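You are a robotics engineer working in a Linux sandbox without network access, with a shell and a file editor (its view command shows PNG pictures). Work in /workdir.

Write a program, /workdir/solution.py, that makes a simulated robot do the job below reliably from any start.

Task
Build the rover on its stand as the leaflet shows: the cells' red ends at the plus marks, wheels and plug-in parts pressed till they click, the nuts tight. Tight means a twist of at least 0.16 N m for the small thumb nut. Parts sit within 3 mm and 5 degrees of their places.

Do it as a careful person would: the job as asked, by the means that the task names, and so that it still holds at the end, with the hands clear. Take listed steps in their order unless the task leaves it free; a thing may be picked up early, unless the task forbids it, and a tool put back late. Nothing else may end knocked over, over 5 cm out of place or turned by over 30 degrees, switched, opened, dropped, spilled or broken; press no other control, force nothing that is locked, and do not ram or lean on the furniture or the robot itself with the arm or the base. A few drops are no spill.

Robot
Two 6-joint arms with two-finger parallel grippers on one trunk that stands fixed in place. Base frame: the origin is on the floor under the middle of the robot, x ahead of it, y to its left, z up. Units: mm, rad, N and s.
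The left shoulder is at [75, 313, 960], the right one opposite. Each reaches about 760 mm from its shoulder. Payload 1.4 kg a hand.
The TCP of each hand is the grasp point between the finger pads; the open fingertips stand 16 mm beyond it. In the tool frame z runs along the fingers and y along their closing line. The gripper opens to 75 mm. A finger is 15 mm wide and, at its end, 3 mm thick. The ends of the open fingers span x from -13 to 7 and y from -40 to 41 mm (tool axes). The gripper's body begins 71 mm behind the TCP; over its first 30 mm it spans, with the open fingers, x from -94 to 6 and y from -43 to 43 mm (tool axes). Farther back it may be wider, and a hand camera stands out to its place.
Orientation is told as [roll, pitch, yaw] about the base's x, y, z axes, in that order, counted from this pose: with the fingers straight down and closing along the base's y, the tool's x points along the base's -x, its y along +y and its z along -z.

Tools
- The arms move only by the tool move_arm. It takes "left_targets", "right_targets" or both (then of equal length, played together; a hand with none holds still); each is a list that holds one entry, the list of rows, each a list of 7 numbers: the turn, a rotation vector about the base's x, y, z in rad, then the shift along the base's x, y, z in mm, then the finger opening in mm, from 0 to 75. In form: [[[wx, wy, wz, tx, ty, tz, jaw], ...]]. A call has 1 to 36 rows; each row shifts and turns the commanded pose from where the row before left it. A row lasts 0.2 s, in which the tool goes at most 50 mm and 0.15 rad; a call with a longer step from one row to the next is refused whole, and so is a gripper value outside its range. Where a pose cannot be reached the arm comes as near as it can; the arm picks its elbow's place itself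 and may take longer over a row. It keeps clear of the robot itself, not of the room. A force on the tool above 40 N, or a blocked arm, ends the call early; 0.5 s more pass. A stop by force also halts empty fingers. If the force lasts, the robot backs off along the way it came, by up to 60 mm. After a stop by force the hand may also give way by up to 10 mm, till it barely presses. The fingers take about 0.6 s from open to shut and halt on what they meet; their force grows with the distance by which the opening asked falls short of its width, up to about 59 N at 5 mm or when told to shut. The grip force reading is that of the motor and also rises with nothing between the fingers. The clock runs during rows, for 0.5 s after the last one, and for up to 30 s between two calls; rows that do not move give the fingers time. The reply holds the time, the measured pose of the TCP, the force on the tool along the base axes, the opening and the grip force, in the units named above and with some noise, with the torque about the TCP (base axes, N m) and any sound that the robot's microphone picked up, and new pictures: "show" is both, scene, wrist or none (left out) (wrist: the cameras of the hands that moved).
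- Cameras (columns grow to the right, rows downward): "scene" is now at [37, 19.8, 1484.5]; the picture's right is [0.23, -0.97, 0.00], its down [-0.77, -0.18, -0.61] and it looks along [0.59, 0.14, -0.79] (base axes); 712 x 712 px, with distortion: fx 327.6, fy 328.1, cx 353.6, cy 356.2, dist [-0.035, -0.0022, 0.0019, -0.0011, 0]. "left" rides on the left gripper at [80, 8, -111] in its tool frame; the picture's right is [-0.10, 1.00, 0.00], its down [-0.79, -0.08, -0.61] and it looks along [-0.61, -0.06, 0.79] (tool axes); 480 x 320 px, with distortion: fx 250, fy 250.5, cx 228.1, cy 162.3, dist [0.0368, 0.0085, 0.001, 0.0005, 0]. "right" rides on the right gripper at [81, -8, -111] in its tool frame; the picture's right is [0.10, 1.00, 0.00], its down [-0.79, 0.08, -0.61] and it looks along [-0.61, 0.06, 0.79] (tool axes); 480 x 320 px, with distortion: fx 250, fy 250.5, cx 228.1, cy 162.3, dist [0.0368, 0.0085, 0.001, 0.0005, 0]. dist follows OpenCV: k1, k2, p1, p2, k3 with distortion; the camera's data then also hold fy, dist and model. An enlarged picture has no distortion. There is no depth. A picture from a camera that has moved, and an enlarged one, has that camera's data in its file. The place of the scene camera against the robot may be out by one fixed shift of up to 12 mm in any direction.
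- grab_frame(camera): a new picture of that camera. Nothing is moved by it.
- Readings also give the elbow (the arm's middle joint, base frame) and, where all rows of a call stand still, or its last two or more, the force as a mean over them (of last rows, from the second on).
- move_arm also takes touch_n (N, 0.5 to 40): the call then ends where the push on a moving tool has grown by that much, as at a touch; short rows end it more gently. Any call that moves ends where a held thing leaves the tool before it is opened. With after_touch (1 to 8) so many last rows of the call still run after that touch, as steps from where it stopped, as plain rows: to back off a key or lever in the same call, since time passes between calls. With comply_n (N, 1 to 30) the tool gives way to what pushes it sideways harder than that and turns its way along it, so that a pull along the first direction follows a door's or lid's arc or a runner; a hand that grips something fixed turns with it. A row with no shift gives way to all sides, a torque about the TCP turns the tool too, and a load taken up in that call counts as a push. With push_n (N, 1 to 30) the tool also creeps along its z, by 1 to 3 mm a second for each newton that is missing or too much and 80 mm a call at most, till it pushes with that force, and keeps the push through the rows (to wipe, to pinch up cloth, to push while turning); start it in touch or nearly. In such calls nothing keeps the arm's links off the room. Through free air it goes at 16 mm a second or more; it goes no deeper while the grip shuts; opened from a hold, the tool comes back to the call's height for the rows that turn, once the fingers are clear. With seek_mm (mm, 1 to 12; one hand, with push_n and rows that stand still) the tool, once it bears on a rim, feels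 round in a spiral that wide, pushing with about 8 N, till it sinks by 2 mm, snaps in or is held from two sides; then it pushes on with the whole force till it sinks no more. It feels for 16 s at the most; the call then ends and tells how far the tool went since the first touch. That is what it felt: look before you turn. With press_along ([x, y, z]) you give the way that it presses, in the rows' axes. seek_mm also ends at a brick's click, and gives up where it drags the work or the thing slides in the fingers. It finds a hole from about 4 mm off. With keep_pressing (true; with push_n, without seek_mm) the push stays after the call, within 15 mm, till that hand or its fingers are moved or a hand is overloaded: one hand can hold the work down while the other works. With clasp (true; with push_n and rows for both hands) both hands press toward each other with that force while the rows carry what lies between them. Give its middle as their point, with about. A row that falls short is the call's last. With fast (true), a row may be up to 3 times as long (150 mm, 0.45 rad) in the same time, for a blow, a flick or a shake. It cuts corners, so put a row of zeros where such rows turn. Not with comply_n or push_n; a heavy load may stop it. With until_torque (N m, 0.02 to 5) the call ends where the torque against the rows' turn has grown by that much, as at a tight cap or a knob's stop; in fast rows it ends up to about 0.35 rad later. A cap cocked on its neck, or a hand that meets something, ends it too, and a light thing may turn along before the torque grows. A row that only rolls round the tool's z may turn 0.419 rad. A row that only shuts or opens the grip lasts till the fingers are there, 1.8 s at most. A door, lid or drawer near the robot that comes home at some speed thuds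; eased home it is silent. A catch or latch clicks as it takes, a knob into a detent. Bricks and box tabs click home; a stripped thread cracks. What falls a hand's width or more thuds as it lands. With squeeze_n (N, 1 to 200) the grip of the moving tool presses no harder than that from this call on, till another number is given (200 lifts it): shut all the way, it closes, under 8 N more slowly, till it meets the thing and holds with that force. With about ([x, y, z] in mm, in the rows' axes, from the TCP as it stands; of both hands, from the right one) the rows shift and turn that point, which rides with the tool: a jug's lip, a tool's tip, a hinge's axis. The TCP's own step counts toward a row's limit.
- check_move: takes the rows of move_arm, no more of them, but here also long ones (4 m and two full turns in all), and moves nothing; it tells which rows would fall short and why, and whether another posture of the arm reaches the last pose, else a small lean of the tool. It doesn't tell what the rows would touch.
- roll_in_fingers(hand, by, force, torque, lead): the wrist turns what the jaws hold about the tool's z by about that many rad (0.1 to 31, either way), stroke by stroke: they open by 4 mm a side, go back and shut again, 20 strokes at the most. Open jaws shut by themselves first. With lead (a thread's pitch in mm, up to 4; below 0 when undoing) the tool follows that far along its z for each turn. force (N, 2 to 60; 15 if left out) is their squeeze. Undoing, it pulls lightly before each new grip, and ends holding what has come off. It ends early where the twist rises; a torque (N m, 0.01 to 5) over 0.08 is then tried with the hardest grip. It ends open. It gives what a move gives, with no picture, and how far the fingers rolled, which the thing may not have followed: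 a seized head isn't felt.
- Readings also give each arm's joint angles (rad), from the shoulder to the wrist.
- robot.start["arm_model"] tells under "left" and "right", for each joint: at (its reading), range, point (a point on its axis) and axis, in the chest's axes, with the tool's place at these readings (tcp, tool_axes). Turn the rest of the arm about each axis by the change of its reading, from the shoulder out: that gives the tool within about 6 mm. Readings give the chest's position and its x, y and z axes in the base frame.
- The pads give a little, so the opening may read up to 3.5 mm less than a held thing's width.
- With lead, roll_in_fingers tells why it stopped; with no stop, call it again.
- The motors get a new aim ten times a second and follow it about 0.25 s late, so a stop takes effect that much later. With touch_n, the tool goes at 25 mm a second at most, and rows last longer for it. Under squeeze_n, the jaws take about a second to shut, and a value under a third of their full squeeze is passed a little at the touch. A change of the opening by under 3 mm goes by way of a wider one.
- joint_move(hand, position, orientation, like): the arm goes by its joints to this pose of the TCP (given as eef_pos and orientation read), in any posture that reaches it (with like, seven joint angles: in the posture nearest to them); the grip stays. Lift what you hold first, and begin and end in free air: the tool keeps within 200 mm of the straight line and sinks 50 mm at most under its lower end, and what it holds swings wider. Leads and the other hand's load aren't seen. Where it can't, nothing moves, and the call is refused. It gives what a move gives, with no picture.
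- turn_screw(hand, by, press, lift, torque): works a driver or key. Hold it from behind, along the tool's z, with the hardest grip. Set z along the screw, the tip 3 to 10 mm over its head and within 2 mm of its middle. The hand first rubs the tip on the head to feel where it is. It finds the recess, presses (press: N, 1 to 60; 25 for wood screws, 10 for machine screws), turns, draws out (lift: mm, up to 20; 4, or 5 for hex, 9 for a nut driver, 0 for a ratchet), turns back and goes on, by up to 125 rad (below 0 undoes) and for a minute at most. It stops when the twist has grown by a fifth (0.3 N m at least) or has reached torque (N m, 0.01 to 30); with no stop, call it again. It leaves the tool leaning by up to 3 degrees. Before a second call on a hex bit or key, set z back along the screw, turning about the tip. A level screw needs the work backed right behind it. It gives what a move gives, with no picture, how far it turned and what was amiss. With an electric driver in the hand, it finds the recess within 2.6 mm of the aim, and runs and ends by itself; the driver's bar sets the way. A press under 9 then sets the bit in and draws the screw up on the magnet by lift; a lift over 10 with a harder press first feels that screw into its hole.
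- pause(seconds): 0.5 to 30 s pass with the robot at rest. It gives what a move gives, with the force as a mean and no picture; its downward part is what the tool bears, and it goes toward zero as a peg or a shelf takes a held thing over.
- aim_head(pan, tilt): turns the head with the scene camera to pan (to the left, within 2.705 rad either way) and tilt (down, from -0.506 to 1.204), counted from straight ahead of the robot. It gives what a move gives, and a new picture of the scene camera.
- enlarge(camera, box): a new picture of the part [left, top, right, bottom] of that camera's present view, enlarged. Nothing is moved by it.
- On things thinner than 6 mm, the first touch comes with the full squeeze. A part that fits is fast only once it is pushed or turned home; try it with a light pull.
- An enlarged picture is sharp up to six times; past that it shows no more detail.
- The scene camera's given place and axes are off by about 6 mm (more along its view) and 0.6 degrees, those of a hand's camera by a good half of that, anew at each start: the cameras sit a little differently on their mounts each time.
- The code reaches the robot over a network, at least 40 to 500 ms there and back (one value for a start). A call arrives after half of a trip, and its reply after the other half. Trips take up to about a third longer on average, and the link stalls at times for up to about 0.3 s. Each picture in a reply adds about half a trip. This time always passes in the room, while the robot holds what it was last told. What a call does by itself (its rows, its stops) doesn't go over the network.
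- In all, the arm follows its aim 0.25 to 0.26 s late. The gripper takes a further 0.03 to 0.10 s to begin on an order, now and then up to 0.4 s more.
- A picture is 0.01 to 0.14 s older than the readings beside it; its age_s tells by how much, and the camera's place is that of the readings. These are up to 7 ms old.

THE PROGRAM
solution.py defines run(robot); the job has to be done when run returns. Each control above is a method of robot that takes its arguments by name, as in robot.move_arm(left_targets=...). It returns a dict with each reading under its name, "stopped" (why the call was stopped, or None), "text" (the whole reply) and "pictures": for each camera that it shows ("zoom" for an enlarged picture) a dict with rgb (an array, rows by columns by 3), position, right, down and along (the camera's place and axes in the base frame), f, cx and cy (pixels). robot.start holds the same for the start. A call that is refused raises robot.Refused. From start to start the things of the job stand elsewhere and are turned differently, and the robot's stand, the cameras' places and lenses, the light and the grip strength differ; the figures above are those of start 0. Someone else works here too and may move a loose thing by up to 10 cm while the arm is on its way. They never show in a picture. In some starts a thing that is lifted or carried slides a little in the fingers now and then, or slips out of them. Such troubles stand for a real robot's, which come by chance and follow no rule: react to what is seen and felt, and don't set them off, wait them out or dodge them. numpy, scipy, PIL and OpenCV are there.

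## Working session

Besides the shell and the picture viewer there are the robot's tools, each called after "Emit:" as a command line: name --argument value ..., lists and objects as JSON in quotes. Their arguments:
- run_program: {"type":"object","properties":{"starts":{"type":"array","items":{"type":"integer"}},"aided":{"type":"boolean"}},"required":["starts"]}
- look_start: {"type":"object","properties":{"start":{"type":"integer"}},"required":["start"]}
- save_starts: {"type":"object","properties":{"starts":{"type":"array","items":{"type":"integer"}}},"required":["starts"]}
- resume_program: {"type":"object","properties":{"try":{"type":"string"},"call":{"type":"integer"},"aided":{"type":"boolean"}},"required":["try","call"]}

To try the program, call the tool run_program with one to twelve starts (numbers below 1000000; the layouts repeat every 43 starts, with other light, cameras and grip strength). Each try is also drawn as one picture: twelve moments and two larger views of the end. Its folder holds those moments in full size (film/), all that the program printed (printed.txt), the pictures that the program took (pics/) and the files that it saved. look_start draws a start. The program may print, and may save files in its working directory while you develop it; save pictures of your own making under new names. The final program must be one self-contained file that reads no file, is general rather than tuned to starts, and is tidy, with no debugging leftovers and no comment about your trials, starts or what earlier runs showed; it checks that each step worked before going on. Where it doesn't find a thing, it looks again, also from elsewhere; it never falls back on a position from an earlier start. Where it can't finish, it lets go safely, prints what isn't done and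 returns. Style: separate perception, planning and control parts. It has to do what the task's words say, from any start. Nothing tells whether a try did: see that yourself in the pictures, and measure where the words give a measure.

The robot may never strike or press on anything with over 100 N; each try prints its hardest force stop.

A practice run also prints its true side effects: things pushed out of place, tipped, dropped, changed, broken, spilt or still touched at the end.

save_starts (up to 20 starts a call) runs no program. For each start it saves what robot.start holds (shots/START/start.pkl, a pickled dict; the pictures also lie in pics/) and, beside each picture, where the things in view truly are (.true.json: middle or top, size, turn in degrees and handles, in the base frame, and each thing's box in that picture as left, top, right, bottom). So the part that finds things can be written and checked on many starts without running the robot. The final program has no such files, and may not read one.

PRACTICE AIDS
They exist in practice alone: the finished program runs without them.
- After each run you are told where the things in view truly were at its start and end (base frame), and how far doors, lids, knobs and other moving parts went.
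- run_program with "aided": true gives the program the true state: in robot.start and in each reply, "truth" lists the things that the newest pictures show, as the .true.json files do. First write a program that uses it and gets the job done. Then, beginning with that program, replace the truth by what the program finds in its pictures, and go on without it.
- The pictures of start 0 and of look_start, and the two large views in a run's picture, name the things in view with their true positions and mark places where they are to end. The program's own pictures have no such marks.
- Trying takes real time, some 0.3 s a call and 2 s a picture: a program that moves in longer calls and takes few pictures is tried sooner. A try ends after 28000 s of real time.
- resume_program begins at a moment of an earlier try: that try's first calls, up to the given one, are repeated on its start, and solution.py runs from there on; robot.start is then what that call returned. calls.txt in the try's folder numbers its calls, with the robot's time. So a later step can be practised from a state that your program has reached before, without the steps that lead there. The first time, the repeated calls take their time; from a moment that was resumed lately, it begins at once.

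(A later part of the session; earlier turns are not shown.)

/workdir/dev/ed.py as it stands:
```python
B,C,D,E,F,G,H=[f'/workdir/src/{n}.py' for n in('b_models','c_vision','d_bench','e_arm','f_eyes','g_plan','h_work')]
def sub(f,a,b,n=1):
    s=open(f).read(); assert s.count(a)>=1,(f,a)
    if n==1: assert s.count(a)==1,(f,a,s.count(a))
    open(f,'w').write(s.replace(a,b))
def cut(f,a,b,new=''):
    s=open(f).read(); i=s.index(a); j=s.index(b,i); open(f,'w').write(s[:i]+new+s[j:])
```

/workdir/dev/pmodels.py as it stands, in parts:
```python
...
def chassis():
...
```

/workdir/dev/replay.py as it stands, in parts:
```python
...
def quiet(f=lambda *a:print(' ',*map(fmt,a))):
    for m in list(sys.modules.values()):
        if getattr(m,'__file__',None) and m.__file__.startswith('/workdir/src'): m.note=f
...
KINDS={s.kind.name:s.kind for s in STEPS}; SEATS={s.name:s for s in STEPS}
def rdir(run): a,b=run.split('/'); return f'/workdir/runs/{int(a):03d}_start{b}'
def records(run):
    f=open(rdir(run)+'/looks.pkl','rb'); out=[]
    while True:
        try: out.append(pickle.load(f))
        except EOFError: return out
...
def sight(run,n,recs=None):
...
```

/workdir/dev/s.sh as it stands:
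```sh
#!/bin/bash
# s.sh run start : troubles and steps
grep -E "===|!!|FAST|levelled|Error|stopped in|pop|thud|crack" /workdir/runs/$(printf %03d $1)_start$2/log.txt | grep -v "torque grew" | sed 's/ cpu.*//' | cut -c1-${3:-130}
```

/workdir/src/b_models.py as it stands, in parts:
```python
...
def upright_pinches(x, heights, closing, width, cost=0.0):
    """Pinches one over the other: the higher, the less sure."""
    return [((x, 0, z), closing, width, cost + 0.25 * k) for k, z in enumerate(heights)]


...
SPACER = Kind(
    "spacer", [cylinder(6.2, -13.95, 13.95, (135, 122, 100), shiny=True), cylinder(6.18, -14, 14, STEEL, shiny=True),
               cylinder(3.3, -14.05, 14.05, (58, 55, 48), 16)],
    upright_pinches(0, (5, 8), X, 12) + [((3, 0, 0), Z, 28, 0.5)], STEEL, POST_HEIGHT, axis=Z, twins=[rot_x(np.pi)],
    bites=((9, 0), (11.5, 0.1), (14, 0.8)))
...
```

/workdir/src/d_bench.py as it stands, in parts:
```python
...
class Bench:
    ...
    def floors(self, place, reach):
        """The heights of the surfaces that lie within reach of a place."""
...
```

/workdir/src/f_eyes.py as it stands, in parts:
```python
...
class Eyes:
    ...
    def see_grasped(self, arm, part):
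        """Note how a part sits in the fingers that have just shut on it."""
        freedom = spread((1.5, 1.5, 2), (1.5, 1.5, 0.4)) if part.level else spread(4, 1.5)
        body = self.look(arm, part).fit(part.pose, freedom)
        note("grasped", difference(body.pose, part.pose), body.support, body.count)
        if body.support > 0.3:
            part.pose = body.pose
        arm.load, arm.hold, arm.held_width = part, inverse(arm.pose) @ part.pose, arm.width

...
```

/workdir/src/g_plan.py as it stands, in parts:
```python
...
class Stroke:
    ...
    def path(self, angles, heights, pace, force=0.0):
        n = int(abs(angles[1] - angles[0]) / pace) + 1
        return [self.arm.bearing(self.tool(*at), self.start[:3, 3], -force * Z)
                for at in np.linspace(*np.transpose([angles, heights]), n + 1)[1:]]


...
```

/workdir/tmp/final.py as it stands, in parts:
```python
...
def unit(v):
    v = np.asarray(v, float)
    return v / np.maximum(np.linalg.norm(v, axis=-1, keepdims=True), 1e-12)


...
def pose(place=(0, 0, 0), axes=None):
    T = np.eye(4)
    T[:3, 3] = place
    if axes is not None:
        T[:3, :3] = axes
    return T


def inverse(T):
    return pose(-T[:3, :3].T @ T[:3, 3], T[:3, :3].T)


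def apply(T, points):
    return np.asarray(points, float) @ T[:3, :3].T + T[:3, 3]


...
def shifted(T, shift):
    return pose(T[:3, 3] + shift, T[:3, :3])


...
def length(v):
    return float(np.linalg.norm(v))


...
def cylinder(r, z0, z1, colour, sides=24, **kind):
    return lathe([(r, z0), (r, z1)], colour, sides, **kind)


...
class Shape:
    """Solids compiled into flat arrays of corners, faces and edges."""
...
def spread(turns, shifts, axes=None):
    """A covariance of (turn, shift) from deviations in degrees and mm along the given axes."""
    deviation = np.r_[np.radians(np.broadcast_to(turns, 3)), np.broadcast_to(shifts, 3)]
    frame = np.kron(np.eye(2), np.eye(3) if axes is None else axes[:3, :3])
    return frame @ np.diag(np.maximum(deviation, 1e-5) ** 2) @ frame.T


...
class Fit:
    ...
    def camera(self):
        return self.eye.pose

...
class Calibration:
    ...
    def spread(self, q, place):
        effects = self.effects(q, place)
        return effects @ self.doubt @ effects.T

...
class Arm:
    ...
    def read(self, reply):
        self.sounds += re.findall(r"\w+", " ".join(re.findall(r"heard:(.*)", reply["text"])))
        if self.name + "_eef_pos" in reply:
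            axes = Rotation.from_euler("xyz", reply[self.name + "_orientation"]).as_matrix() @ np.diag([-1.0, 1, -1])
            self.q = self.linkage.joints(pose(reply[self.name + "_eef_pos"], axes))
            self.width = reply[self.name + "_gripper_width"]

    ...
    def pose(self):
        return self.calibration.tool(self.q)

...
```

View /workdir/tmp/ov.png

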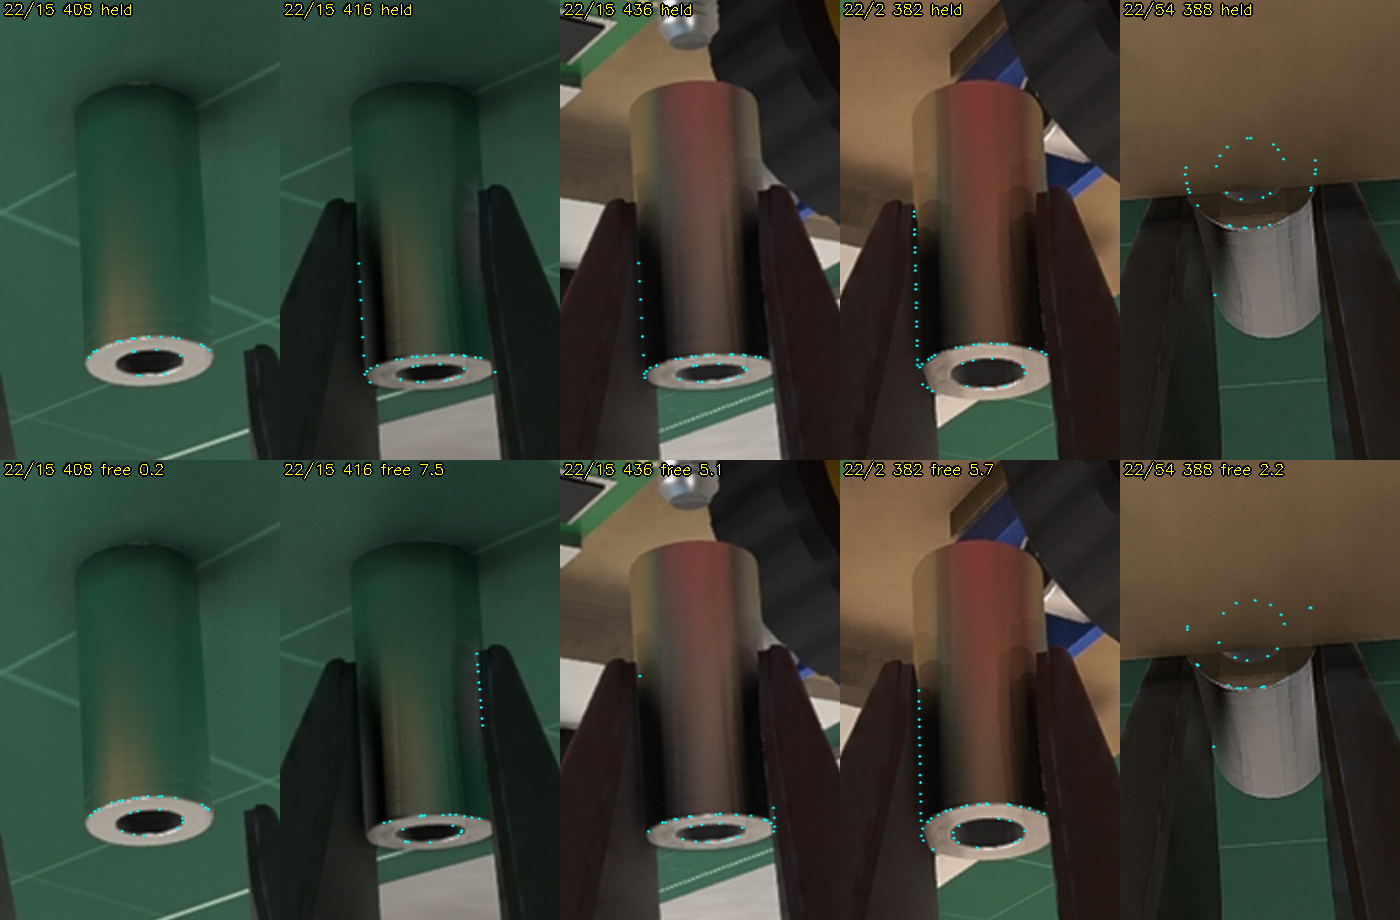

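```bash
cd /workdir; cat > tmp/m_free.py <<'E'
import sys; sys.path[:0]=['/workdir/dev']
from replay import *
quiet(lambda *a:None)
kind=KINDS[sys.argv[1]]
for run in sys.argv[2:]:
  recs=records(run); log=open(rdir(run)+'/log.txt').read().split('\n'); k=0
  for i,l in enumerate(log):
    if ' carry ' in l: k=0
    m=re.match(r'(\d+) (locate|grasped|hold) ',l)
    if not m: continue
    s=sight(run,int(m[1]),recs)
    if s.part is None or s.part.kind is not kind or not s.fits or not s.part.level: continue
    at=max(s.fits,key=lambda f:f['support'])['pose']
    if at[2,2]<0.9: continue
    ray=unit(at[:3,3]-s.camera[:3,3]); view=np.degrees(np.arcsin(-ray[2])); k+=1
    if view>36 or k>6: continue
    B=[s.fit(shifted(at,d*ray),spread(1,4),(4,)) for d in (-4,0,4,8)]; b=max(B,key=lambda b:b.support)
    lk=[x for x in log[i-3:i] if '  look' in x][-1].split('>')[1]
    print(run,m[1],m[2][:6],f'@{view:.0f} z-level {at[2,3]-s.bench.level:.1f} dz {(b.pose-at)[2,3]:.1f}',*[f'{(b.pose-at)[:3,3]@ray:5.1f}({b.support:.2f})' for b in B],'look',lk,flush=True)
E
(python3 tmp/m_free.py nut 22/7 22/18 22/19 > tmp/a.txt 2>&1 & python3 tmp/m_free.py spacer 22/15 22/2 22/7 22/18 22/19 > tmp/b.txt 2>&1; wait); cat tmp/a.txt tmp/b.txt
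```

```text
22/7 451 locate @33 z-level 16.9 dz -0.8  -1.3(0.92)   0.5(0.90)   0.9(0.90)   1.6(0.93) look  0.80 1166 
22/7 454 locate @24 z-level 17.4 dz -0.3   0.8(0.96)   2.7(0.92)   3.3(0.91)   3.7(0.89) look  0.75 1080 
22/7 458 graspe @21 z-level 17.1 dz -1.2   2.8(0.96)   3.1(0.96)   3.5(0.96)   4.0(0.97) look  0.72 1118 
22/7 462 hold @21 z-level 98.1 dz -0.8   2.4(0.97)   2.6(0.97)   2.8(0.97)   2.9(0.97) look  0.93 620 
22/7 465 hold @21 z-level 85.7 dz -0.7   2.1(0.98)   2.3(0.99)   2.5(0.97)   2.7(0.97) look  0.93 682 
22/7 471 hold @21 z-level 80.3 dz -0.6   2.0(0.97)   2.8(0.95)   3.5(0.95)   3.4(0.96) look  0.78 628 
22/18 646 locate @34 z-level 16.8 dz -1.1  -1.7(0.82)  -0.4(0.85)   1.5(0.93)   2.2(0.99) look  0.72 1044 
22/18 649 locate @26 z-level 17.3 dz -1.5  -0.5(0.76)   1.3(0.84)   3.7(0.95)   3.8(0.98) look  0.72 997 
22/18 656 graspe @21 z-level 17.2 dz -1.6   4.5(0.98)   5.0(0.98)   4.9(0.98)   5.3(0.97) look  0.73 1044 
22/18 660 hold @21 z-level 97.5 dz -1.4   3.8(0.94)   4.1(0.96)   4.4(0.97)   4.9(0.95) look  0.88 552 
22/18 663 hold @21 z-level 86.7 dz -1.4   3.7(0.94)   4.1(0.97)   4.5(0.97)   4.7(0.95) look  0.88 633 
22/18 672 hold @21 z-level 80.9 dz -1.7   4.7(0.95)   5.1(0.95)   5.4(0.95)   5.4(0.96) look  0.87 692 
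22/19 444 locate @32 z-level 17.2 dz -1.4  -1.5(0.77)  -0.8(0.80)   1.9(0.90)   3.0(0.97) look  0.76 1240 
22/19 447 locate @25 z-level 17.6 dz -1.7  -0.1(0.77)   0.7(0.80)   3.2(0.87)   4.5(0.99) look  0.70 1210 
22/19 452 graspe @20 z-level 17.6 dz -1.8   5.7(0.97)   6.1(0.98)   6.2(0.98)   6.7(0.98) look  0.71 1183 
22/19 469 locate @31 z-level 17.0 dz -0.7   0.0(0.88)   0.8(0.87)   1.5(0.96)   2.4(0.95) look  0.79 674 
22/19 472 locate @24 z-level 17.6 dz -1.4  -0.6(0.77)   0.1(0.78)   3.1(0.95)   3.8(0.96) look  0.68 661 
22/19 477 graspe @20 z-level 17.5 dz -1.6   4.9(0.98)   5.2(0.98)   5.2(0.98)   5.8(0.98) look  0.67 653 
22/19 481 hold @21 z-level 97.6 dz -1.3   3.5(0.96)   3.9(0.98)   4.2(0.97)   4.5(0.96) look  0.91 632 
22/19 484 hold @20 z-level 85.6 dz -1.1   3.3(0.97)   3.7(0.97)   4.0(0.97)   4.4(0.94) look  0.90 686 
22/19 491 hold @19 z-level 81.8 dz -1.1   3.7(0.96)   3.9(0.98)   4.2(0.97)   4.3(0.96) look  0.73 652 
22/19 725 locate @15 z-level 6.7 dz 0.4  -4.1(0.69)  -1.8(0.69)   1.3(0.65)   8.0(0.65) look  0.67 1077 
22/19 732 graspe @11 z-level 6.6 dz -0.1  -3.4(0.76)   1.5(0.87)   5.5(0.82)   8.8(0.83) look  0.64 1045 
22/19 736 hold @11 z-level 102.4 dz -0.0  -4.5(0.68)  -1.2(0.45)  -1.3(0.66)   8.2(0.50) look  0.84 1133 
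22/19 739 hold @11 z-level 85.3 dz 1.0  -8.2(0.61)  -0.6(0.45)   3.1(0.50)   8.4(0.54) look  0.76 1351 
22/19 746 hold @12 z-level 76.3 dz -1.4  -2.3(0.53)   0.7(0.55)   4.6(0.47)   9.1(0.58) look  0.74 1358 
22/15 405 locate @34 z-level 14.2 dz 0.1  -2.9(0.96)  -0.1(0.99)   0.1(0.99)  -2.6(0.96) look  0.75 74 
22/15 408 locate @27 z-level 15.2 dz -0.1  -0.8(0.93)   0.1(0.96)   0.2(0.98)   0.5(0.98) look  0.77 82 
22/15 416 graspe @20 z-level 15.3 dz -1.9  -0.5(0.92)   1.5(0.94)   7.5(0.94)   7.8(0.96) look  0.78 71 
22/15 420 hold @20 z-level 107.4 dz -1.2  -0.8(0.81)   5.2(0.84)   5.2(0.84)   5.4(0.83) look  0.87 1415 
22/15 423 hold @20 z-level 94.0 dz -1.2   5.0(0.94)   5.0(0.94)   5.1(0.95)   5.1(0.94) look  0.85 1478 
22/15 433 hold @20 z-level 106.1 dz -1.2  -0.0(0.84)   5.2(0.91)   5.3(0.89)   5.6(0.90) look  0.86 1398 
22/2 378 graspe @29 z-level 26.6 dz -1.2   0.1(0.94)   0.2(0.94)   3.1(0.98)   3.3(0.98) look  0.82 298 
22/2 382 hold @29 z-level 109.6 dz -2.1   0.6(0.75)   5.7(0.90)   5.7(0.88)   5.8(0.88) look  0.89 1416 
22/2 385 hold @29 z-level 91.4 dz -2.3   2.1(0.78)   2.2(0.76)   3.6(0.83)   6.0(0.89) look  0.85 1602 
22/2 390 hold @28 z-level 51.7 dz 0.2  -0.6(0.88)   0.5(0.86)   1.5(0.86)   4.6(0.83) look  0.76 2044 
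22/7 321 locate @32 z-level 26.0 dz 0.2  -2.9(0.96)  -0.7(0.96)  -0.4(0.96)  -0.5(0.95) look  0.82 544 
22/7 324 locate @27 z-level 26.1 dz 0.0  -2.7(0.94)   0.0(0.95)  -0.0(0.95)  -0.0(0.95) look  0.84 533 
22/7 331 graspe @20 z-level 25.6 dz -0.6  -1.3(0.91)   2.2(0.92)   2.2(0.92)   2.3(0.93) look  0.68 476 
22/7 335 hold @20 z-level 112.9 dz -1.4   0.4(0.76)   5.5(0.89)   5.6(0.89)   5.6(0.89) look  0.88 565 
22/7 338 hold @21 z-level 90.9 dz -0.6  -0.6(0.81)   1.9(0.89)   2.2(0.90)   5.9(0.90) look  0.85 831 
22/7 347 hold @19 z-level 50.7 dz -1.0  -2.7(0.76)   0.1(0.84)   4.0(0.94)   7.5(0.84) look  0.72 1174 
22/18 380 locate @35 z-level 15.3 dz 1.7  -3.6(0.97)  -3.4(0.97)  -3.3(0.96)  -3.0(0.95) look  0.77 477 
22/18 383 locate @28 z-level 16.4 dz 0.5  -1.8(0.96)  -1.7(0.95)  -1.6(0.96)  -1.2(0.96) look  0.79 442 
22/18 392 graspe @22 z-level 16.0 dz -2.4   0.8(0.89)   5.0(0.92)   7.0(0.95)   8.5(0.95) look  0.75 430 
22/18 396 hold @21 z-level 121.0 dz -2.0   1.0(0.73)   7.4(0.90)   7.6(0.88)   7.8(0.91) look  0.82 636 
22/18 399 hold @22 z-level 90.7 dz -0.4   0.9(0.85)   1.1(0.84)   1.3(0.87)   5.6(0.86) look  0.80 1034 
22/18 408 hold @19 z-level 51.2 dz -0.9  -4.3(0.82)   0.3(0.89)   3.6(0.90)   7.2(0.90) look  0.68 1299 
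22/18 423 locate @33 z-level 49.4 dz -1.8  -4.4(0.35)   2.3(0.45)   4.0(0.52)   6.5(0.46) look  0.75 887 
22/18 445 locate @35 z-level 15.5 dz 0.4  -2.8(0.89)  -1.5(0.93)  -1.1(0.95)  -0.8(0.95) look  0.94 75 
22/18 448 locate @26 z-level 15.7 dz -0.0  -0.7(0.91)  -0.4(0.93)   0.0(0.92)   0.1(0.93) look  0.92 75 
22/18 454 graspe @21 z-level 15.4 dz -0.6  -1.2(0.87)   1.9(0.96)   2.4(0.97)   2.7(0.97) look  0.90 67 
22/18 458 hold @23 z-level 107.8 dz -1.1  -0.1(0.83)  -0.0(0.80)   3.6(0.85)   5.7(0.83) look  0.79 958 
22/18 461 hold @22 z-level 92.3 dz -1.5  -3.6(0.84)   5.2(0.88)   5.2(0.88)   5.2(0.89) look  0.79 1062 
22/18 467 hold @16 z-level 79.2 dz -0.9  -0.5(0.88)  -0.5(0.88)   4.9(0.89)   5.1(0.90) look  0.76 925 
22/18 556 locate @35 z-level 14.2 dz -1.2  -5.2(0.54)  -1.0(0.49)   2.8(0.54)   7.2(0.52) look  0.69 998 
22/19 316 locate @33 z-level 24.8 dz 1.6  -3.4(0.90)  -0.8(0.85)  -0.6(0.85)   1.2(0.73) look  0.95 108 
22/19 319 locate @24 z-level 24.8 dz 0.8  -2.6(0.95)  -2.6(0.96)  -0.1(0.85)   2.4(0.88) look  0.83 86 
22/19 325 graspe @19 z-level 24.9 dz 2.0  -3.0(0.92)  -2.9(0.94)   2.1(0.93)   7.4(0.87) look  0.86 86 
22/19 329 hold @20 z-level 109.3 dz 0.6  -3.3(0.84)   1.9(0.89)   2.1(0.89)   4.9(0.71) look  0.91 606 
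22/19 332 hold @19 z-level 94.6 dz -0.0  -0.0(0.90)   0.0(0.94)   0.2(0.93)   0.3(0.93) look  0.86 834 
22/19 340 hold @19 z-level 50.1 dz -1.2  -1.0(0.94)  -0.1(0.90)   4.6(0.97)   7.8(0.94) look  0.72 1439 
```

```bash
cd /workdir; python3 - <<'E'
import json,glob
f=sorted(glob.glob('shots/0/pics/*scene*.true.json')+glob.glob('shots/0/*scene*.true.json'))[0]
d=json.load(open(f)); L=d if isinstance(d,list) else d.get('things',d)
for t in (L if isinstance(L,list) else L.values()): print({k:v for k,v in t.items() if k in('name','size','size_mm')})
E
cat > tmp/m_sp2.py <<'E'
import sys; sys.path[:0]=['/workdir/dev']
from replay import *
quiet(lambda *a:None)
def shape(r,h,bore): return Shape([cylinder(r, -h+.05, h-.05, (135, 122, 100), shiny=True), cylinder(r-.02, -h, h, STEEL, shiny=True),cylinder(bore, -h-.05, h+.05, (58, 55, 48), 16)])
S=[]
for run,ns in (('22/15',(420,423,433,436)),('22/2',(382,385)),('22/7',(335,338)),('22/18',(396,399,458,461)),('22/19',(329,332))):
    recs=records(run); S+=[sight(run,n,recs) for n in ns]
for r,bore in ((6.2,3.3),(6.4,3.3),(6.5,3.3),(6.5,3.5),(6.6,3.5),(6.7,3.5)):
    SPACER.shape=shape(r,14,bore); out=[]
    for s in S:
        at=max(s.fits,key=lambda f:f['support'])['pose']; ray=unit(at[:3,3]-s.camera[:3,3])
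        b=s.fit(shifted(at,5*ray),spread(1,4),(4,)); out.append(((b.pose-at)[:3,3]@ray,b.support))
    out=np.array(out); print(r,bore,out[:,0].round(1),out[:,1].mean().round(3),flush=True)
E
python3 tmp/m_sp2.py
```

```text
{'name': 'gear motor', 'size': [25.0, 25.0, 69.0]}
{'name': 'gear motor', 'size': [25.0, 25.0, 69.0]}
{'name': 'spacer', 'size': [12.0, 12.0, 28.0]}
{'name': 'spacer', 'size': [12.0, 12.0, 28.0]}
{'name': 'spacer', 'size': [12.0, 12.0, 28.0]}
{'name': 'rover deck', 'size': [124.0, 128.0, 15.0]}
{'name': 'rover cell', 'size': [65.0, 18.0, 18.0]}
{'name': 'rover cell', 'size': [65.0, 18.0, 18.0]}
{'name': 'ball caster', 'size': [27.0, 27.0, 26.0]}
{'name': 'line sensor', 'size': [46.0, 14.0, 20.0]}
{'name': 'drive wheel', 'size': [56.0, 56.0, 18.0]}
{'name': 'drive wheel', 'size': [56.0, 56.0, 18.0]}
{'name': 'small thumb nut', 'size': [23.0, 23.0, 13.0]}
{'name': 'small thumb nut', 'size': [23.0, 23.0, 13.0]}
{'name': 'small thumb nut', 'size': [23.0, 23.0, 13.0]}
{'name': 'control module', 'size': [44.0, 34.0, 19.0]}
6.2 3.3 [5.3 5.1 5.3 5.1 5.8 2.5 5.6 3.  7.7 3.7 5.6 5.3 2.1 0.3] 0.877
6.4 3.3 [6.  5.8 6.  5.9 6.9 6.7 6.2 6.4 8.1 6.5 6.3 6.  2.1 0.6] 0.947
6.5 3.3 [6.5 6.3 6.4 6.3 7.5 7.4 6.7 7.  8.6 7.3 6.8 6.5 2.7 0.9] 0.946
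6.5 3.5 [6.5 6.3 6.4 6.3 7.6 7.5 6.8 7.1 8.8 7.4 6.8 6.5 2.9 1. ] 0.946
6.6 3.5 [7.  6.7 6.8 6.8 8.4 8.4 7.4 7.7 9.2 7.8 7.3 7.1 3.7 1.6] 0.947
6.7 3.5 [7.2 7.  7.1 7.1 9.1 9.3 7.8 7.9 9.5 5.8 7.5 7.5 4.  1.9] 0.939
```

```bash
cd /workdir; cat > tmp/m_sp3.py <<'E'
import sys; sys.path[:0]=['/workdir/dev']
from replay import *
quiet(lambda *a:None)
def shape(r,h,bore): return Shape([cylinder(r, -h+.05, h-.05, (135, 122, 100), shiny=True), cylinder(r-.02, -h, h, STEEL, shiny=True),cylinder(bore, -h-.05, h+.05, (58, 55, 48), 16)])
S=[]
for run,ns in (('22/15',(369,400)),('22/2',(331,363)),('22/8',(457,489,523)),('22/16',(302,335,369)),('22/19',(344,375)),('22/44',(355,415)),('22/54',(333,401))):
    recs=records(run); S+=[sight(run,n,recs) for n in ns]
for r,bore in ((6.2,3.3),(6.35,3.3),(6.5,3.3),(6.65,3.3)):
    SPACER.shape=shape(r,14,bore); out=[]
    for s in S:
        at=s.part.pose; ray=unit(at[:3,3]-s.camera[:3,3])
        b=s.fit(at,spread(1,6),(4,)); b=s.fit(b.pose,spread(1,6),(4,)); c=s.fit(at,spread(.5,(1,1,.1))); out.append(((b.pose-at)[:3,3]@ray,b.support,c.support))
    out=np.array(out); print(r,bore,out[:,0].round(1),out[:,1:].mean(0).round(3),flush=True)
E
python3 tmp/m_sp3.py; grep -n "def cylinder" -A12 src/a_geometry.py; grep -n "def lathe" -A10 src/a_geometry.py; python3 dev/replay.py zoom plain 22/19 344 22/16 369 >/dev/null
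```

```text
6.2 3.3 [-3.7 -5.9 -5.5 -5.7 -5.9 -2.5 -2.9 -6.  -4.8 -4.9 -6.2 -5.4 -5.2 -4.4 -2.  -6.7] [0.93 0.89]
6.35 3.3 [ 0.1 -1.4 -1.3 -1.7 -1.9  2.4  1.  -2.4 -0.6 -1.2 -3.4 -1.3 -1.1 -0.3  0.4 -2.5] [0.93 0.92]
6.5 3.3 [5.1 2.6 3.1 2.5 2.3 6.7 4.9 1.9 3.6 2.5 0.1 2.2 3.4 4.2 3.6 1.8] [0.95 0.9 ]
6.65 3.3 [ 9.6  6.9  8.   6.4  7.5 10.9  9.1  6.   8.1  6.5  3.8  6.4  7.6  8.3  7.7  6.2] [0.95 0.77]
110:def cylinder(r, z0, z1, colour, sides=24, **kind):
111-    return lathe([(r, z0), (r, z1)], colour, sides, **kind)
112-
113-
114-def rounded(corners, radius, steps=5):
115-    """An anticlockwise outline with its corners rounded."""
116-    corners, points = np.asarray(corners, float), []
117-    for i, c in enumerate(corners):
118-        a, b = unit(c - corners[i - 1]), unit(corners[(i + 1) % len(corners)] - c)
119-        bend = np.arccos(a @ b)
120-        middle = c + unit(b - a) * radius / np.cos(bend / 2)
121-        angles = np.arctan2(-a[0], a[1]) + np.linspace(0, bend, steps)
122-        points += list(middle + radius * np.c_[np.cos(angles), np.sin(angles)])
102:def lathe(profile, colour, sides=24, **kind):
103-    """A solid of revolution about z from (radius, z) pairs."""
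104-    a = np.arange(sides) * 2 * np.pi / sides
105-    mean = 2 / (1 + np.cos(np.pi / sides))
106-    return Solid(np.vstack([np.c_[r * mean * np.cos(a), r * mean * np.sin(a), np.full(sides, z)]
107-                            for r, z in profile]), colour, **kind)
108-
109-
110-def cylinder(r, z0, z1, colour, sides=24, **kind):
111-    return lathe([(r, z0), (r, z1)], colour, sides, **kind)
112-
```

View /workdir/tmp/ov.png

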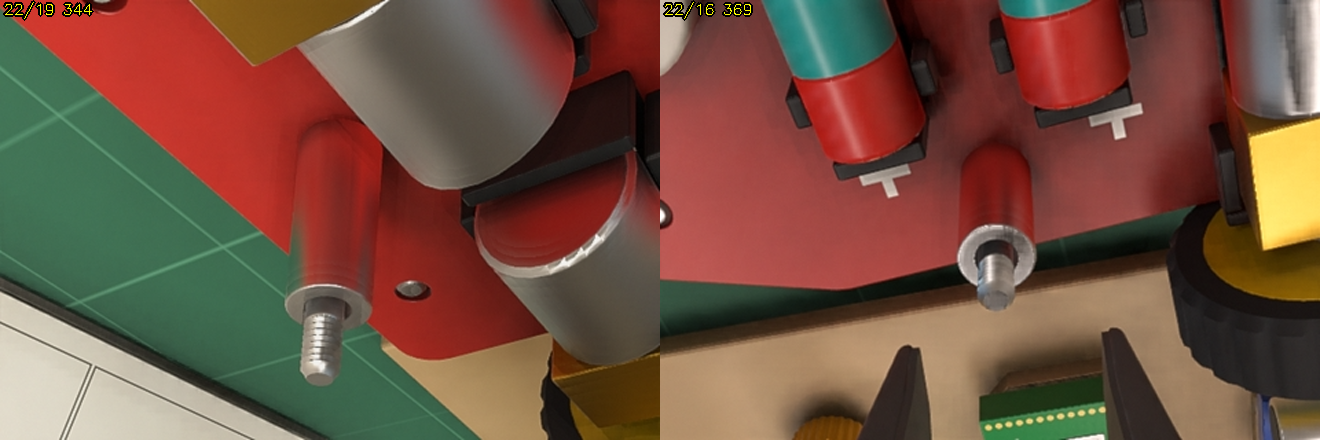

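```bash
cd /workdir; python3 - <<'E'
import sys; sys.path[:0]=['/workdir/dev']
from ed import *
sub(B,'[cylinder(6.2, -13.95, 13.95, (135, 122, 100), shiny=True), cylinder(6.18, -14, 14, STEEL, shiny=True),','[cylinder(6.4, -13.95, 13.95, (135, 122, 100), shiny=True), cylinder(6.38, -14, 14, STEEL, shiny=True),')
sub(B,'upright_pinches(0, (5, 8), X, 12) +','upright_pinches(0, (5, 8), X, 12.6) +')
sub(F,'spread((1.5, 1.5, 2), (1.5, 1.5, 0.4)) if part.level','spread((1.5, 1.5, 2), 1.5) if part.level')
E
cat > tmp/m_bias.py <<'E'
import sys,collections; sys.path[:0]=['/workdir/dev']
from replay import *
quiet(lambda *a:None)
R=collections.defaultdict(list)
for run in sys.argv[2:]:
  recs=records(run); log=open(rdir(run)+'/log.txt').read().split('\n')
  for l in log:
    m=re.match(r'(\d+) (left|nut|locate) ',l)
    if not m or (m[2]=='locate')!=(sys.argv[1]=='locate'): continue
    s=sight(run,int(m[1]),recs)
    if s.part is None or not s.fits or not s.sure: continue
    kind=s.part.kind; at=s.part.pose
    if m[2]=='locate':
        at=max(s.fits,key=lambda f:f['support'])['pose']
        if not s.part.level or at[2,2]<.99: continue
        nests=[t.pose@T for t in s.bench.trays for tr in TRAYS if tr.shape is t.shape for k,T in tr.nests if k is kind]
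        z=[n[2,3] for n in nests if length((n-at)[:3,3])<6] if kind is not SPACER else [f+14 for f in s.bench.floors(at[:3,3],0)[:1]]
        if not z: continue
        r=unit(at[:3,3]-s.camera[:3,3]); at=shifted(at,r*(z[0]-at[2,3])/r[2])
    elif not s.part.seat: continue
    elif kind is NUT:
        at=s.bench.chassis.pose@s.part.seat.pose
        if m[2]=='left' or length((at-s.part.pose)[:3,3])>1: continue
    mid=lambda T: apply(T,kind.middle); ray=unit(mid(at)-s.camera[:3,3])
    b=s.fit(at,spread(1,6),(4,)); b=s.fit(b.pose,spread(1,6),(4,))
    if b.support>.6: R[kind.name].append(((mid(b.pose)-mid(at))@ray,b.support,np.degrees(np.arcsin(-ray[2]))))
for k,v in R.items():
    v=np.array(v); print(sys.argv[1],k,len(v),'ray',np.percentile(v[:,0],[10,50,90]).round(1),'support',np.median(v[:,1]).round(2),'low views',np.round(v[v[:,2]<45,0],1)[:12])
E
(python3 tmp/m_bias.py left 22/15 22/2 22/8 22/16 22/17 22/44 22/47 22/7 > tmp/a.txt 2>&1 & python3 tmp/m_bias.py locate 22/15 22/2 22/16 22/18 22/7 > tmp/b.txt 2>&1; wait); cat tmp/a.txt tmp/b.txt
```

```text
left cell 16 ray [-2.7 -2.  -1.3] support 0.75 low views [-3.3 -3.  -0.5]
left line sensor 8 ray [-1.7 -0.9 -0.1] support 0.92 low views []
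left caster 8 ray [-0.4 -0.1  0.3] support 0.97 low views [-0.  -0.2 -0.7 -0.1]
left motor 16 ray [-1.2 -0.3  1. ] support 0.9 low views [-1.5 -0.9]
left wheel 16 ray [0.5 1.3 2.6] support 0.82 low views []
left spacer 22 ray [-0.8  0.6  3.5] support 0.94 low views [6.9]
left deck 8 ray [-0.3  0.3  0.9] support 0.97 low views [0.8]
left nut 57 ray [-1.6  0.8  1.6] support 0.92 low views [ 0.5 -1.6  1.6 -1.6  0.9 -2.1 -0.2 -0.7  1.7 -1.9  1.   0.8]
left beacon 8 ray [-3.2 -0.7  0.5] support 0.78 low views [-1.2]
left distance sensor 8 ray [-1.9 -1.  -0.7] support 0.87 low views []
left control module 9 ray [-1.1 -0.5 -0. ] support 0.95 low views [0.4]
locate line sensor 10 ray [-2.6 -1.2 -0.7] support 0.91 low views []
locate motor 20 ray [-0.8 -0.4  2.3] support 0.87 low views [-0.6 -0.8 -0.2 -0.7]
locate wheel 8 ray [-0.8 -0.1  0.6] support 0.82 low views []
locate spacer 34 ray [-2.2 -0.4  3.3] support 0.96 low views [ 0.6  0.7 -2.  -1.5 -1.2 -2.2 -1.1  0.  -2.3 -2.8]
locate deck 10 ray [-0.7 -0.3  0.1] support 0.98 low views [-0.4 -0.7 -0.7 -0.1]
locate nut 30 ray [-1.2 -0.1  1.5] support 0.92 low views [ 0.2  0.6 -0.   1.1]
locate beacon 10 ray [-1.5  0.3  3.4] support 0.7 low views [-1.4 -0.8 -1.5]
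locate distance sensor 8 ray [-0.7 -0.1  0.3] support 0.92 low views [-0.1]
locate control module 10 ray [-0.5 -0.1  0.3] support 0.87 low views []
locate cell 16 ray [0.2 2.  2.8] support 0.76 low views [3.3 2.7 2.8 2.9]
```

```bash
cd /workdir; cat > tmp/m_chain.py <<'E'
import sys; sys.path[:0]=['/workdir/dev']
from replay import *
quiet(lambda *a:None)
for run in sys.argv[1:]:
  recs=records(run); log=open(rdir(run)+'/log.txt').read().split('\n'); at=None; out=[]; k=0
  for i,l in enumerate(log):
    if ' carry ' in l:
        if len(out)>3 and view<36: print(run,kind.name,f'@{view:.0f}',*out,flush=True)
        at=None; out=[]; k=0
    m=re.match(r'(\d+) (locate|grasped|hold) ',l)
    if not m or k>=2: continue
    s=sight(run,int(m[1]),recs)
    if s.part is None or s.part.kind not in (NUT,SPACER,CELL,CASTER,MOTOR) or not s.fits or not s.part.level: continue
    kind=s.part.kind; old=max(s.fits,key=lambda f:f['support']); mid=lambda T:apply(T,kind.middle)
    ray=unit(mid(old['pose'])-s.camera[:3,3]); view=np.degrees(np.arcsin(-ray[2]))
    if view>50: continue
    if at is None: at=old['start']; out=[m[1]]
    if m[2]=='locate': at=s.fit(at,spread((1,1,4),(3,3,.7))).pose
    elif m[2]=='grasped':
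        c=(s.camera@inverse(s.rec['mount']))[:3,1]; at=shifted(at,c*(c@(old['start']-at)[:3,3])); at=s.fit(at,spread((1.5,1.5,2),1.5)).pose; rel=rel2=inverse(s.camera)@at
    else:
        k+=1; at=s.fit(s.camera@rel,spread(.6,.35)).pose; rel=inverse(s.camera)@at
        fr=spread(.6,.35); fr[3:,3:]+=1.5**2*np.outer(ray,ray); a2=s.fit(s.camera@rel2,fr).pose; rel2=inverse(s.camera)@a2
        b=s.fit(at,spread(1,5),(4,)); b=s.fit(b.pose,spread(1,5),(4,))
    d=lambda T:f'{(mid(T)-mid(old["pose"]))@ray:.1f}'
    out.append(f'{m[2][0]}{d(at)}'+(f'/{d(a2)}/{d(b.pose)}' if m[2]=='hold' else ''))
E
(python3 tmp/m_chain.py 22/15 22/2 22/7 22/8 > tmp/a.txt 2>&1 & python3 tmp/m_chain.py 22/18 22/19 22/47 > tmp/b.txt 2>&1; wait); cat tmp/a.txt tmp/b.txt | sort -k2,2 -s
```

```text
22/15 caster @20 134 l0.0 l-0.0 g-0.3 h-0.5/-0.5/-0.6 h-2.2/-2.5/2.5
22/2 caster @25 131 l0.0 l1.0 g0.3 h0.4/-0.0/1.3 h0.2/-0.4/0.3
22/7 caster @27 145 l0.0 l-0.1 g0.2 h0.2/0.8/1.2 h0.3/2.0/1.8
22/47 caster @15 148 l0.0 l-0.0 g0.4 h0.4/0.4/-1.2 h0.4/0.4/-1.9
22/2 cell @35 33 l0.0 l-0.0 g0.1 h0.1/0.1/-1.1 h0.0/-0.7/-1.2
22/7 cell @35 33 l0.0 l0.0 g0.1 h0.1/-1.1/-1.2 h0.1/-1.2/-1.2
22/8 cell @32 36 l0.0 l0.0 g-0.1 h-0.1/-0.3/-0.7 h-0.1/-0.3/-0.3
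22/8 cell @34 65 l0.0 l0.0 g-0.1 h-0.1/0.2/0.4 h-0.2/0.1/-0.1
22/47 cell @35 33 l0.0 l-0.0 g0.1 h0.1/-0.3/-0.3 h0.1/-0.3/-0.3
22/15 motor @33 194 l0.0 l0.0 g-0.6 h-0.6/-1.3/-1.6 h-0.6/-1.0/2.5
22/2 motor @31 163 l0.0 l0.0 g-1.1 h-1.2/-1.1/3.5 h-1.2/-1.6/-1.6
22/8 motor @33 179 l0.0 l0.0 g-1.6 h-1.5/-1.1/0.2 h-1.3/-0.6/0.3
22/7 nut @21 451 l0.7 l3.2 g3.2 h3.1/3.0/2.7 h3.0/2.6/2.3
22/18 nut @21 646 l0.9 l2.1 g4.1 h4.1/4.4/4.5 h4.2/4.4/4.9
22/19 nut @20 444 l1.3 l2.8 g5.1
22/19 nut @20 469 l1.0 l3.3 g4.7 h4.7/4.7/4.3 h4.6/4.4/4.1
22/19 nut @11 722 l-0.1 l-0.2 g0.0 h0.0/0.1/-1.5 h-0.0/-0.1/-5.6
22/15 spacer @20 405 l0.8 l3.9 g5.8 h5.9/6.0/6.0 h5.9/5.8/5.8
22/2 spacer @29 368 l1.9 l3.3 g4.5 h4.5/6.8/6.8 h4.4/6.7/6.7
22/7 spacer @21 321 l1.7 l1.6 g3.2 h3.4/6.0/6.2 h3.6/6.3/6.4
22/18 spacer @22 380 l1.4 l3.2 g4.3 h4.2/5.8/8.1 h4.3/6.4/6.4
22/18 spacer @22 445 l2.0 l3.7 g3.8 h4.0/4.6/6.4 h4.1/5.9/6.0
22/19 spacer @19 316 l0.9 l0.7 g-2.2 h-2.0/-1.3/2.3 h-3.8/0.5/0.6
```

```bash
cd /workdir; python3 tmp/t_lift.py 2>&1 | head -14 | cut -c1-150; dev/s.sh 22 43 | tail -12 | cut -c1-120; grep "carry" runs/022_start43/log.txt | tail -22 | cut -c1-150
```

```text
461 [ 6.70795051 11.69796991 21.72506272] [ 0.56  2.4   6.1  11.   19.84]
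998.9 /021_start0 204 left motor [-203.9 -939.5  271.3] 25.8 [ 0.9  0.5 -3.6]  <0.3 -0.8 -0.3 | 2.6 1.5 0.1
29.7 /021_start0 1114 control module [ 7.5 -5.4 28.2] 32.9 [ 0.6  0.1 -4.3]  <0.1 -0.1 0.1 | -0.2 0.2 -2.0
27.6 022_start54 775 control module [ 7.7 -7.8 25.3] 37.4 [ 5.2 -4.5 -7.3]  <0.1 0.3 -0.1 | -2.1 0.2 -3.5
24.9 022_start47 205 left motor [ 6.8  8.4 22.5] 41.6 [ 1.2  0.7 -1.5]  <0.4 -0.1 0.1 | 0.9 1.5 4.4
22.4 /022_start8 191 left motor [ 6.1  5.7 20.8] 40.3 [-0.3 -0.2 -1.4]  <0.4 -0.4 -0.1 | 2.1 1.4 2.7
21.3 /021_start0 275 right motor [ 7.  -6.  19.2] 37.0 [ 0.7  0.  -2.5]  <0.1 -0.1 0.0 | 0.7 0.4 0.4
17.2 021_start10 213 left motor [ 2.8 -2.3 16.8] 41.6 [-0.2  0.6 -1.8]  <-0.3 0.8 -0.3 | -0.1 -0.3 6.9
17.1 /021_start4 356 left motor [ 5.6  4.9 15.4] 35.3 [ 0.   0.3 -2.1]  <0.1 -0.1 0.3 | 0.7 0.7 -0.5
16.4 022_start15 783 beacon right [ 1.4 -1.2 16.2] 38.5 [ 0.2 -0.2 -1.3]  <0.1 0.1 -0.2 | 1.3 -1.8 -0.5
15.3 022_start15 487 deck right [ 5.5  0.4 14.2] 28.7 [ 1.6  0.2 -1.5]  <-0.1 0.0 0.1 | 0.1 0.5 -0.1
15.2 022_start18 623 deck right [ 7.2  0.8 13.4] 28.2 [-0.6 -0.4 -1.2]  <0.2 -0.4 0.0 | 1.3 -0.2 0.3
14.9 021_start13 196 left motor [ 4.7  4.5 13.4] 34.4 [ 0.6  0.3 -1.3]  <0.2 0.0 -0.1 | 0.1 0.4 1.1
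14.6 /021_start0 491 deck right [ 6.8  2.1 12.8] 24.0 [ 0.4 -0.4 -1.9]  <0.1 -0.0 -0.0 | 0.4 0.3 -0.0
59 === rear cell OK t 74
89 === front cell OK t 114
120 === line sensor OK t 149
161 === caster OK t 207
   [207 move_arm ] stopped in row 3 (left hand): the held thing left the tool
207 !! left motor: the motor has slipped
252 === left motor OK t 286
285 === right motor OK t 317
317 === left wheel OK t 357
348 === right wheel OK t 396
609 === rear spacer FAILED t 758
610 === end t 764
217 carry left motor left cost 6.9 w25 +8 +8 (25, 24, 41, 0.32) (25, 23, 42, 0.25) from [434. 485. 754.]
252 carry right motor left cost 9.9 w25 +8 +6 (32, 23, 28, 0.32) (32, 23, 28, 0.26) from [ 443. -115.  764.]
285 carry left wheel left cost 1.2 w56 +12 +14 (12, -10, 43, 0.26) (21, -19, 40, 0.22) from [600. 353. 779.]
317 carry right wheel right cost 1.5 w56 +12 +14 (22, 0, 74, 0.28) (24, 9, 69, 0.11) from [ 459. -224.  779.]
348 carry rear spacer left cost 16.5 w12 +12 +12 (2, 2, 52, 0.32) (2, -2, 52, 0.32) from [406. 361. 747.] -> [412.  11. 747.]
374 carry rear spacer left cost 11.7 w12 +8 +14 (37, 2, 89, 0.21) (52, 0, 0, 0.31) from [412.  11. 747.]
380 carry rear spacer left cost 15.1 w12 +5 +14 (30, 2, 83, 0.25) (59, 0, -7, 0.3) from [414.  10. 747.]
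385 carry rear spacer right cost 16.3 w28 +12 +12 (2, 0, 49, 0.32) (2, 0, 54, 0.32) from [413.  10. 747.] -> [412.  11. 747.]
411 carry rear spacer left cost 11.7 w12 +8 +14 (37, 2, 89, 0.22) (52, 0, 0, 0.3) from [412.  11. 747.]
417 carry rear spacer left cost 14.2 w12 +8 +14 (30, 2, 83, 0.25) (59, 0, -7, 0.3) from [410.   9. 747.]
422 carry rear spacer right cost 16.3 w28 +12 +12 (2, 0, 54, 0.32) (2, 0, 54, 0.32) from [410.   9. 747.] -> [412.  11. 747.]
447 carry rear spacer left cost 11.7 w12 +8 +14 (37, 2, 89, 0.22) (52, 0, 0, 0.3) from [412.  11. 747.]
453 carry rear spacer left cost 16.3 w28 +12 +12 (2, 0, 50, 0.32) (2, 0, 50, 0.32) from [414.  10. 747.] -> [412.  11. 747.]
475 carry rear spacer left cost 11.7 w12 +8 +14 (37, 2, 89, 0.22) (52, 0, 0, 0.3) from [412.  11. 747.]
480 carry rear spacer right cost 16.3 w28 +12 +12 (2, 0, 54, 0.32) (2, 0, 49, 0.32) from [410.  12. 747.] -> [412.  11. 747.]
507 carry rear spacer left cost 11.7 w12 +8 +14 (37, 2, 89, 0.22) (52, 0, 0, 0.3) from [412.  11. 747.]
513 carry rear spacer right cost 16.3 w28 +12 +12 (2, 0, 54, 0.32) (2, 0, 49, 0.32) from [411.  11. 746.] -> [412.  11. 747.]
539 carry rear spacer left cost 11.7 w12 +8 +14 (37, 2, 89, 0.22) (52, 0, 0, 0.3) from [412.  11. 747.]
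545 carry rear spacer right cost 16.3 w28 +12 +12 (2, 0, 54, 0.32) (2, 0, 49, 0.32) from [412.   9. 746.] -> [412.  11. 747.]
570 carry rear spacer left cost 11.7 w12 +8 +14 (37, 2, 89, 0.22) (52, 0, 0, 0.3) from [412.  11. 747.]
576 carry rear spacer right cost 16.3 w28 +12 +12 (2, 0, 49, 0.32) (2, 0, 54, 0.32) from [414.   9. 747.] -> [412.  11. 747.]
603 carry rear spacer left cost 11.7 w12 +8 +14 (37, 2, 89, 0.22) (52, 0, 0, 0.3) from [412.  11. 747.]
```

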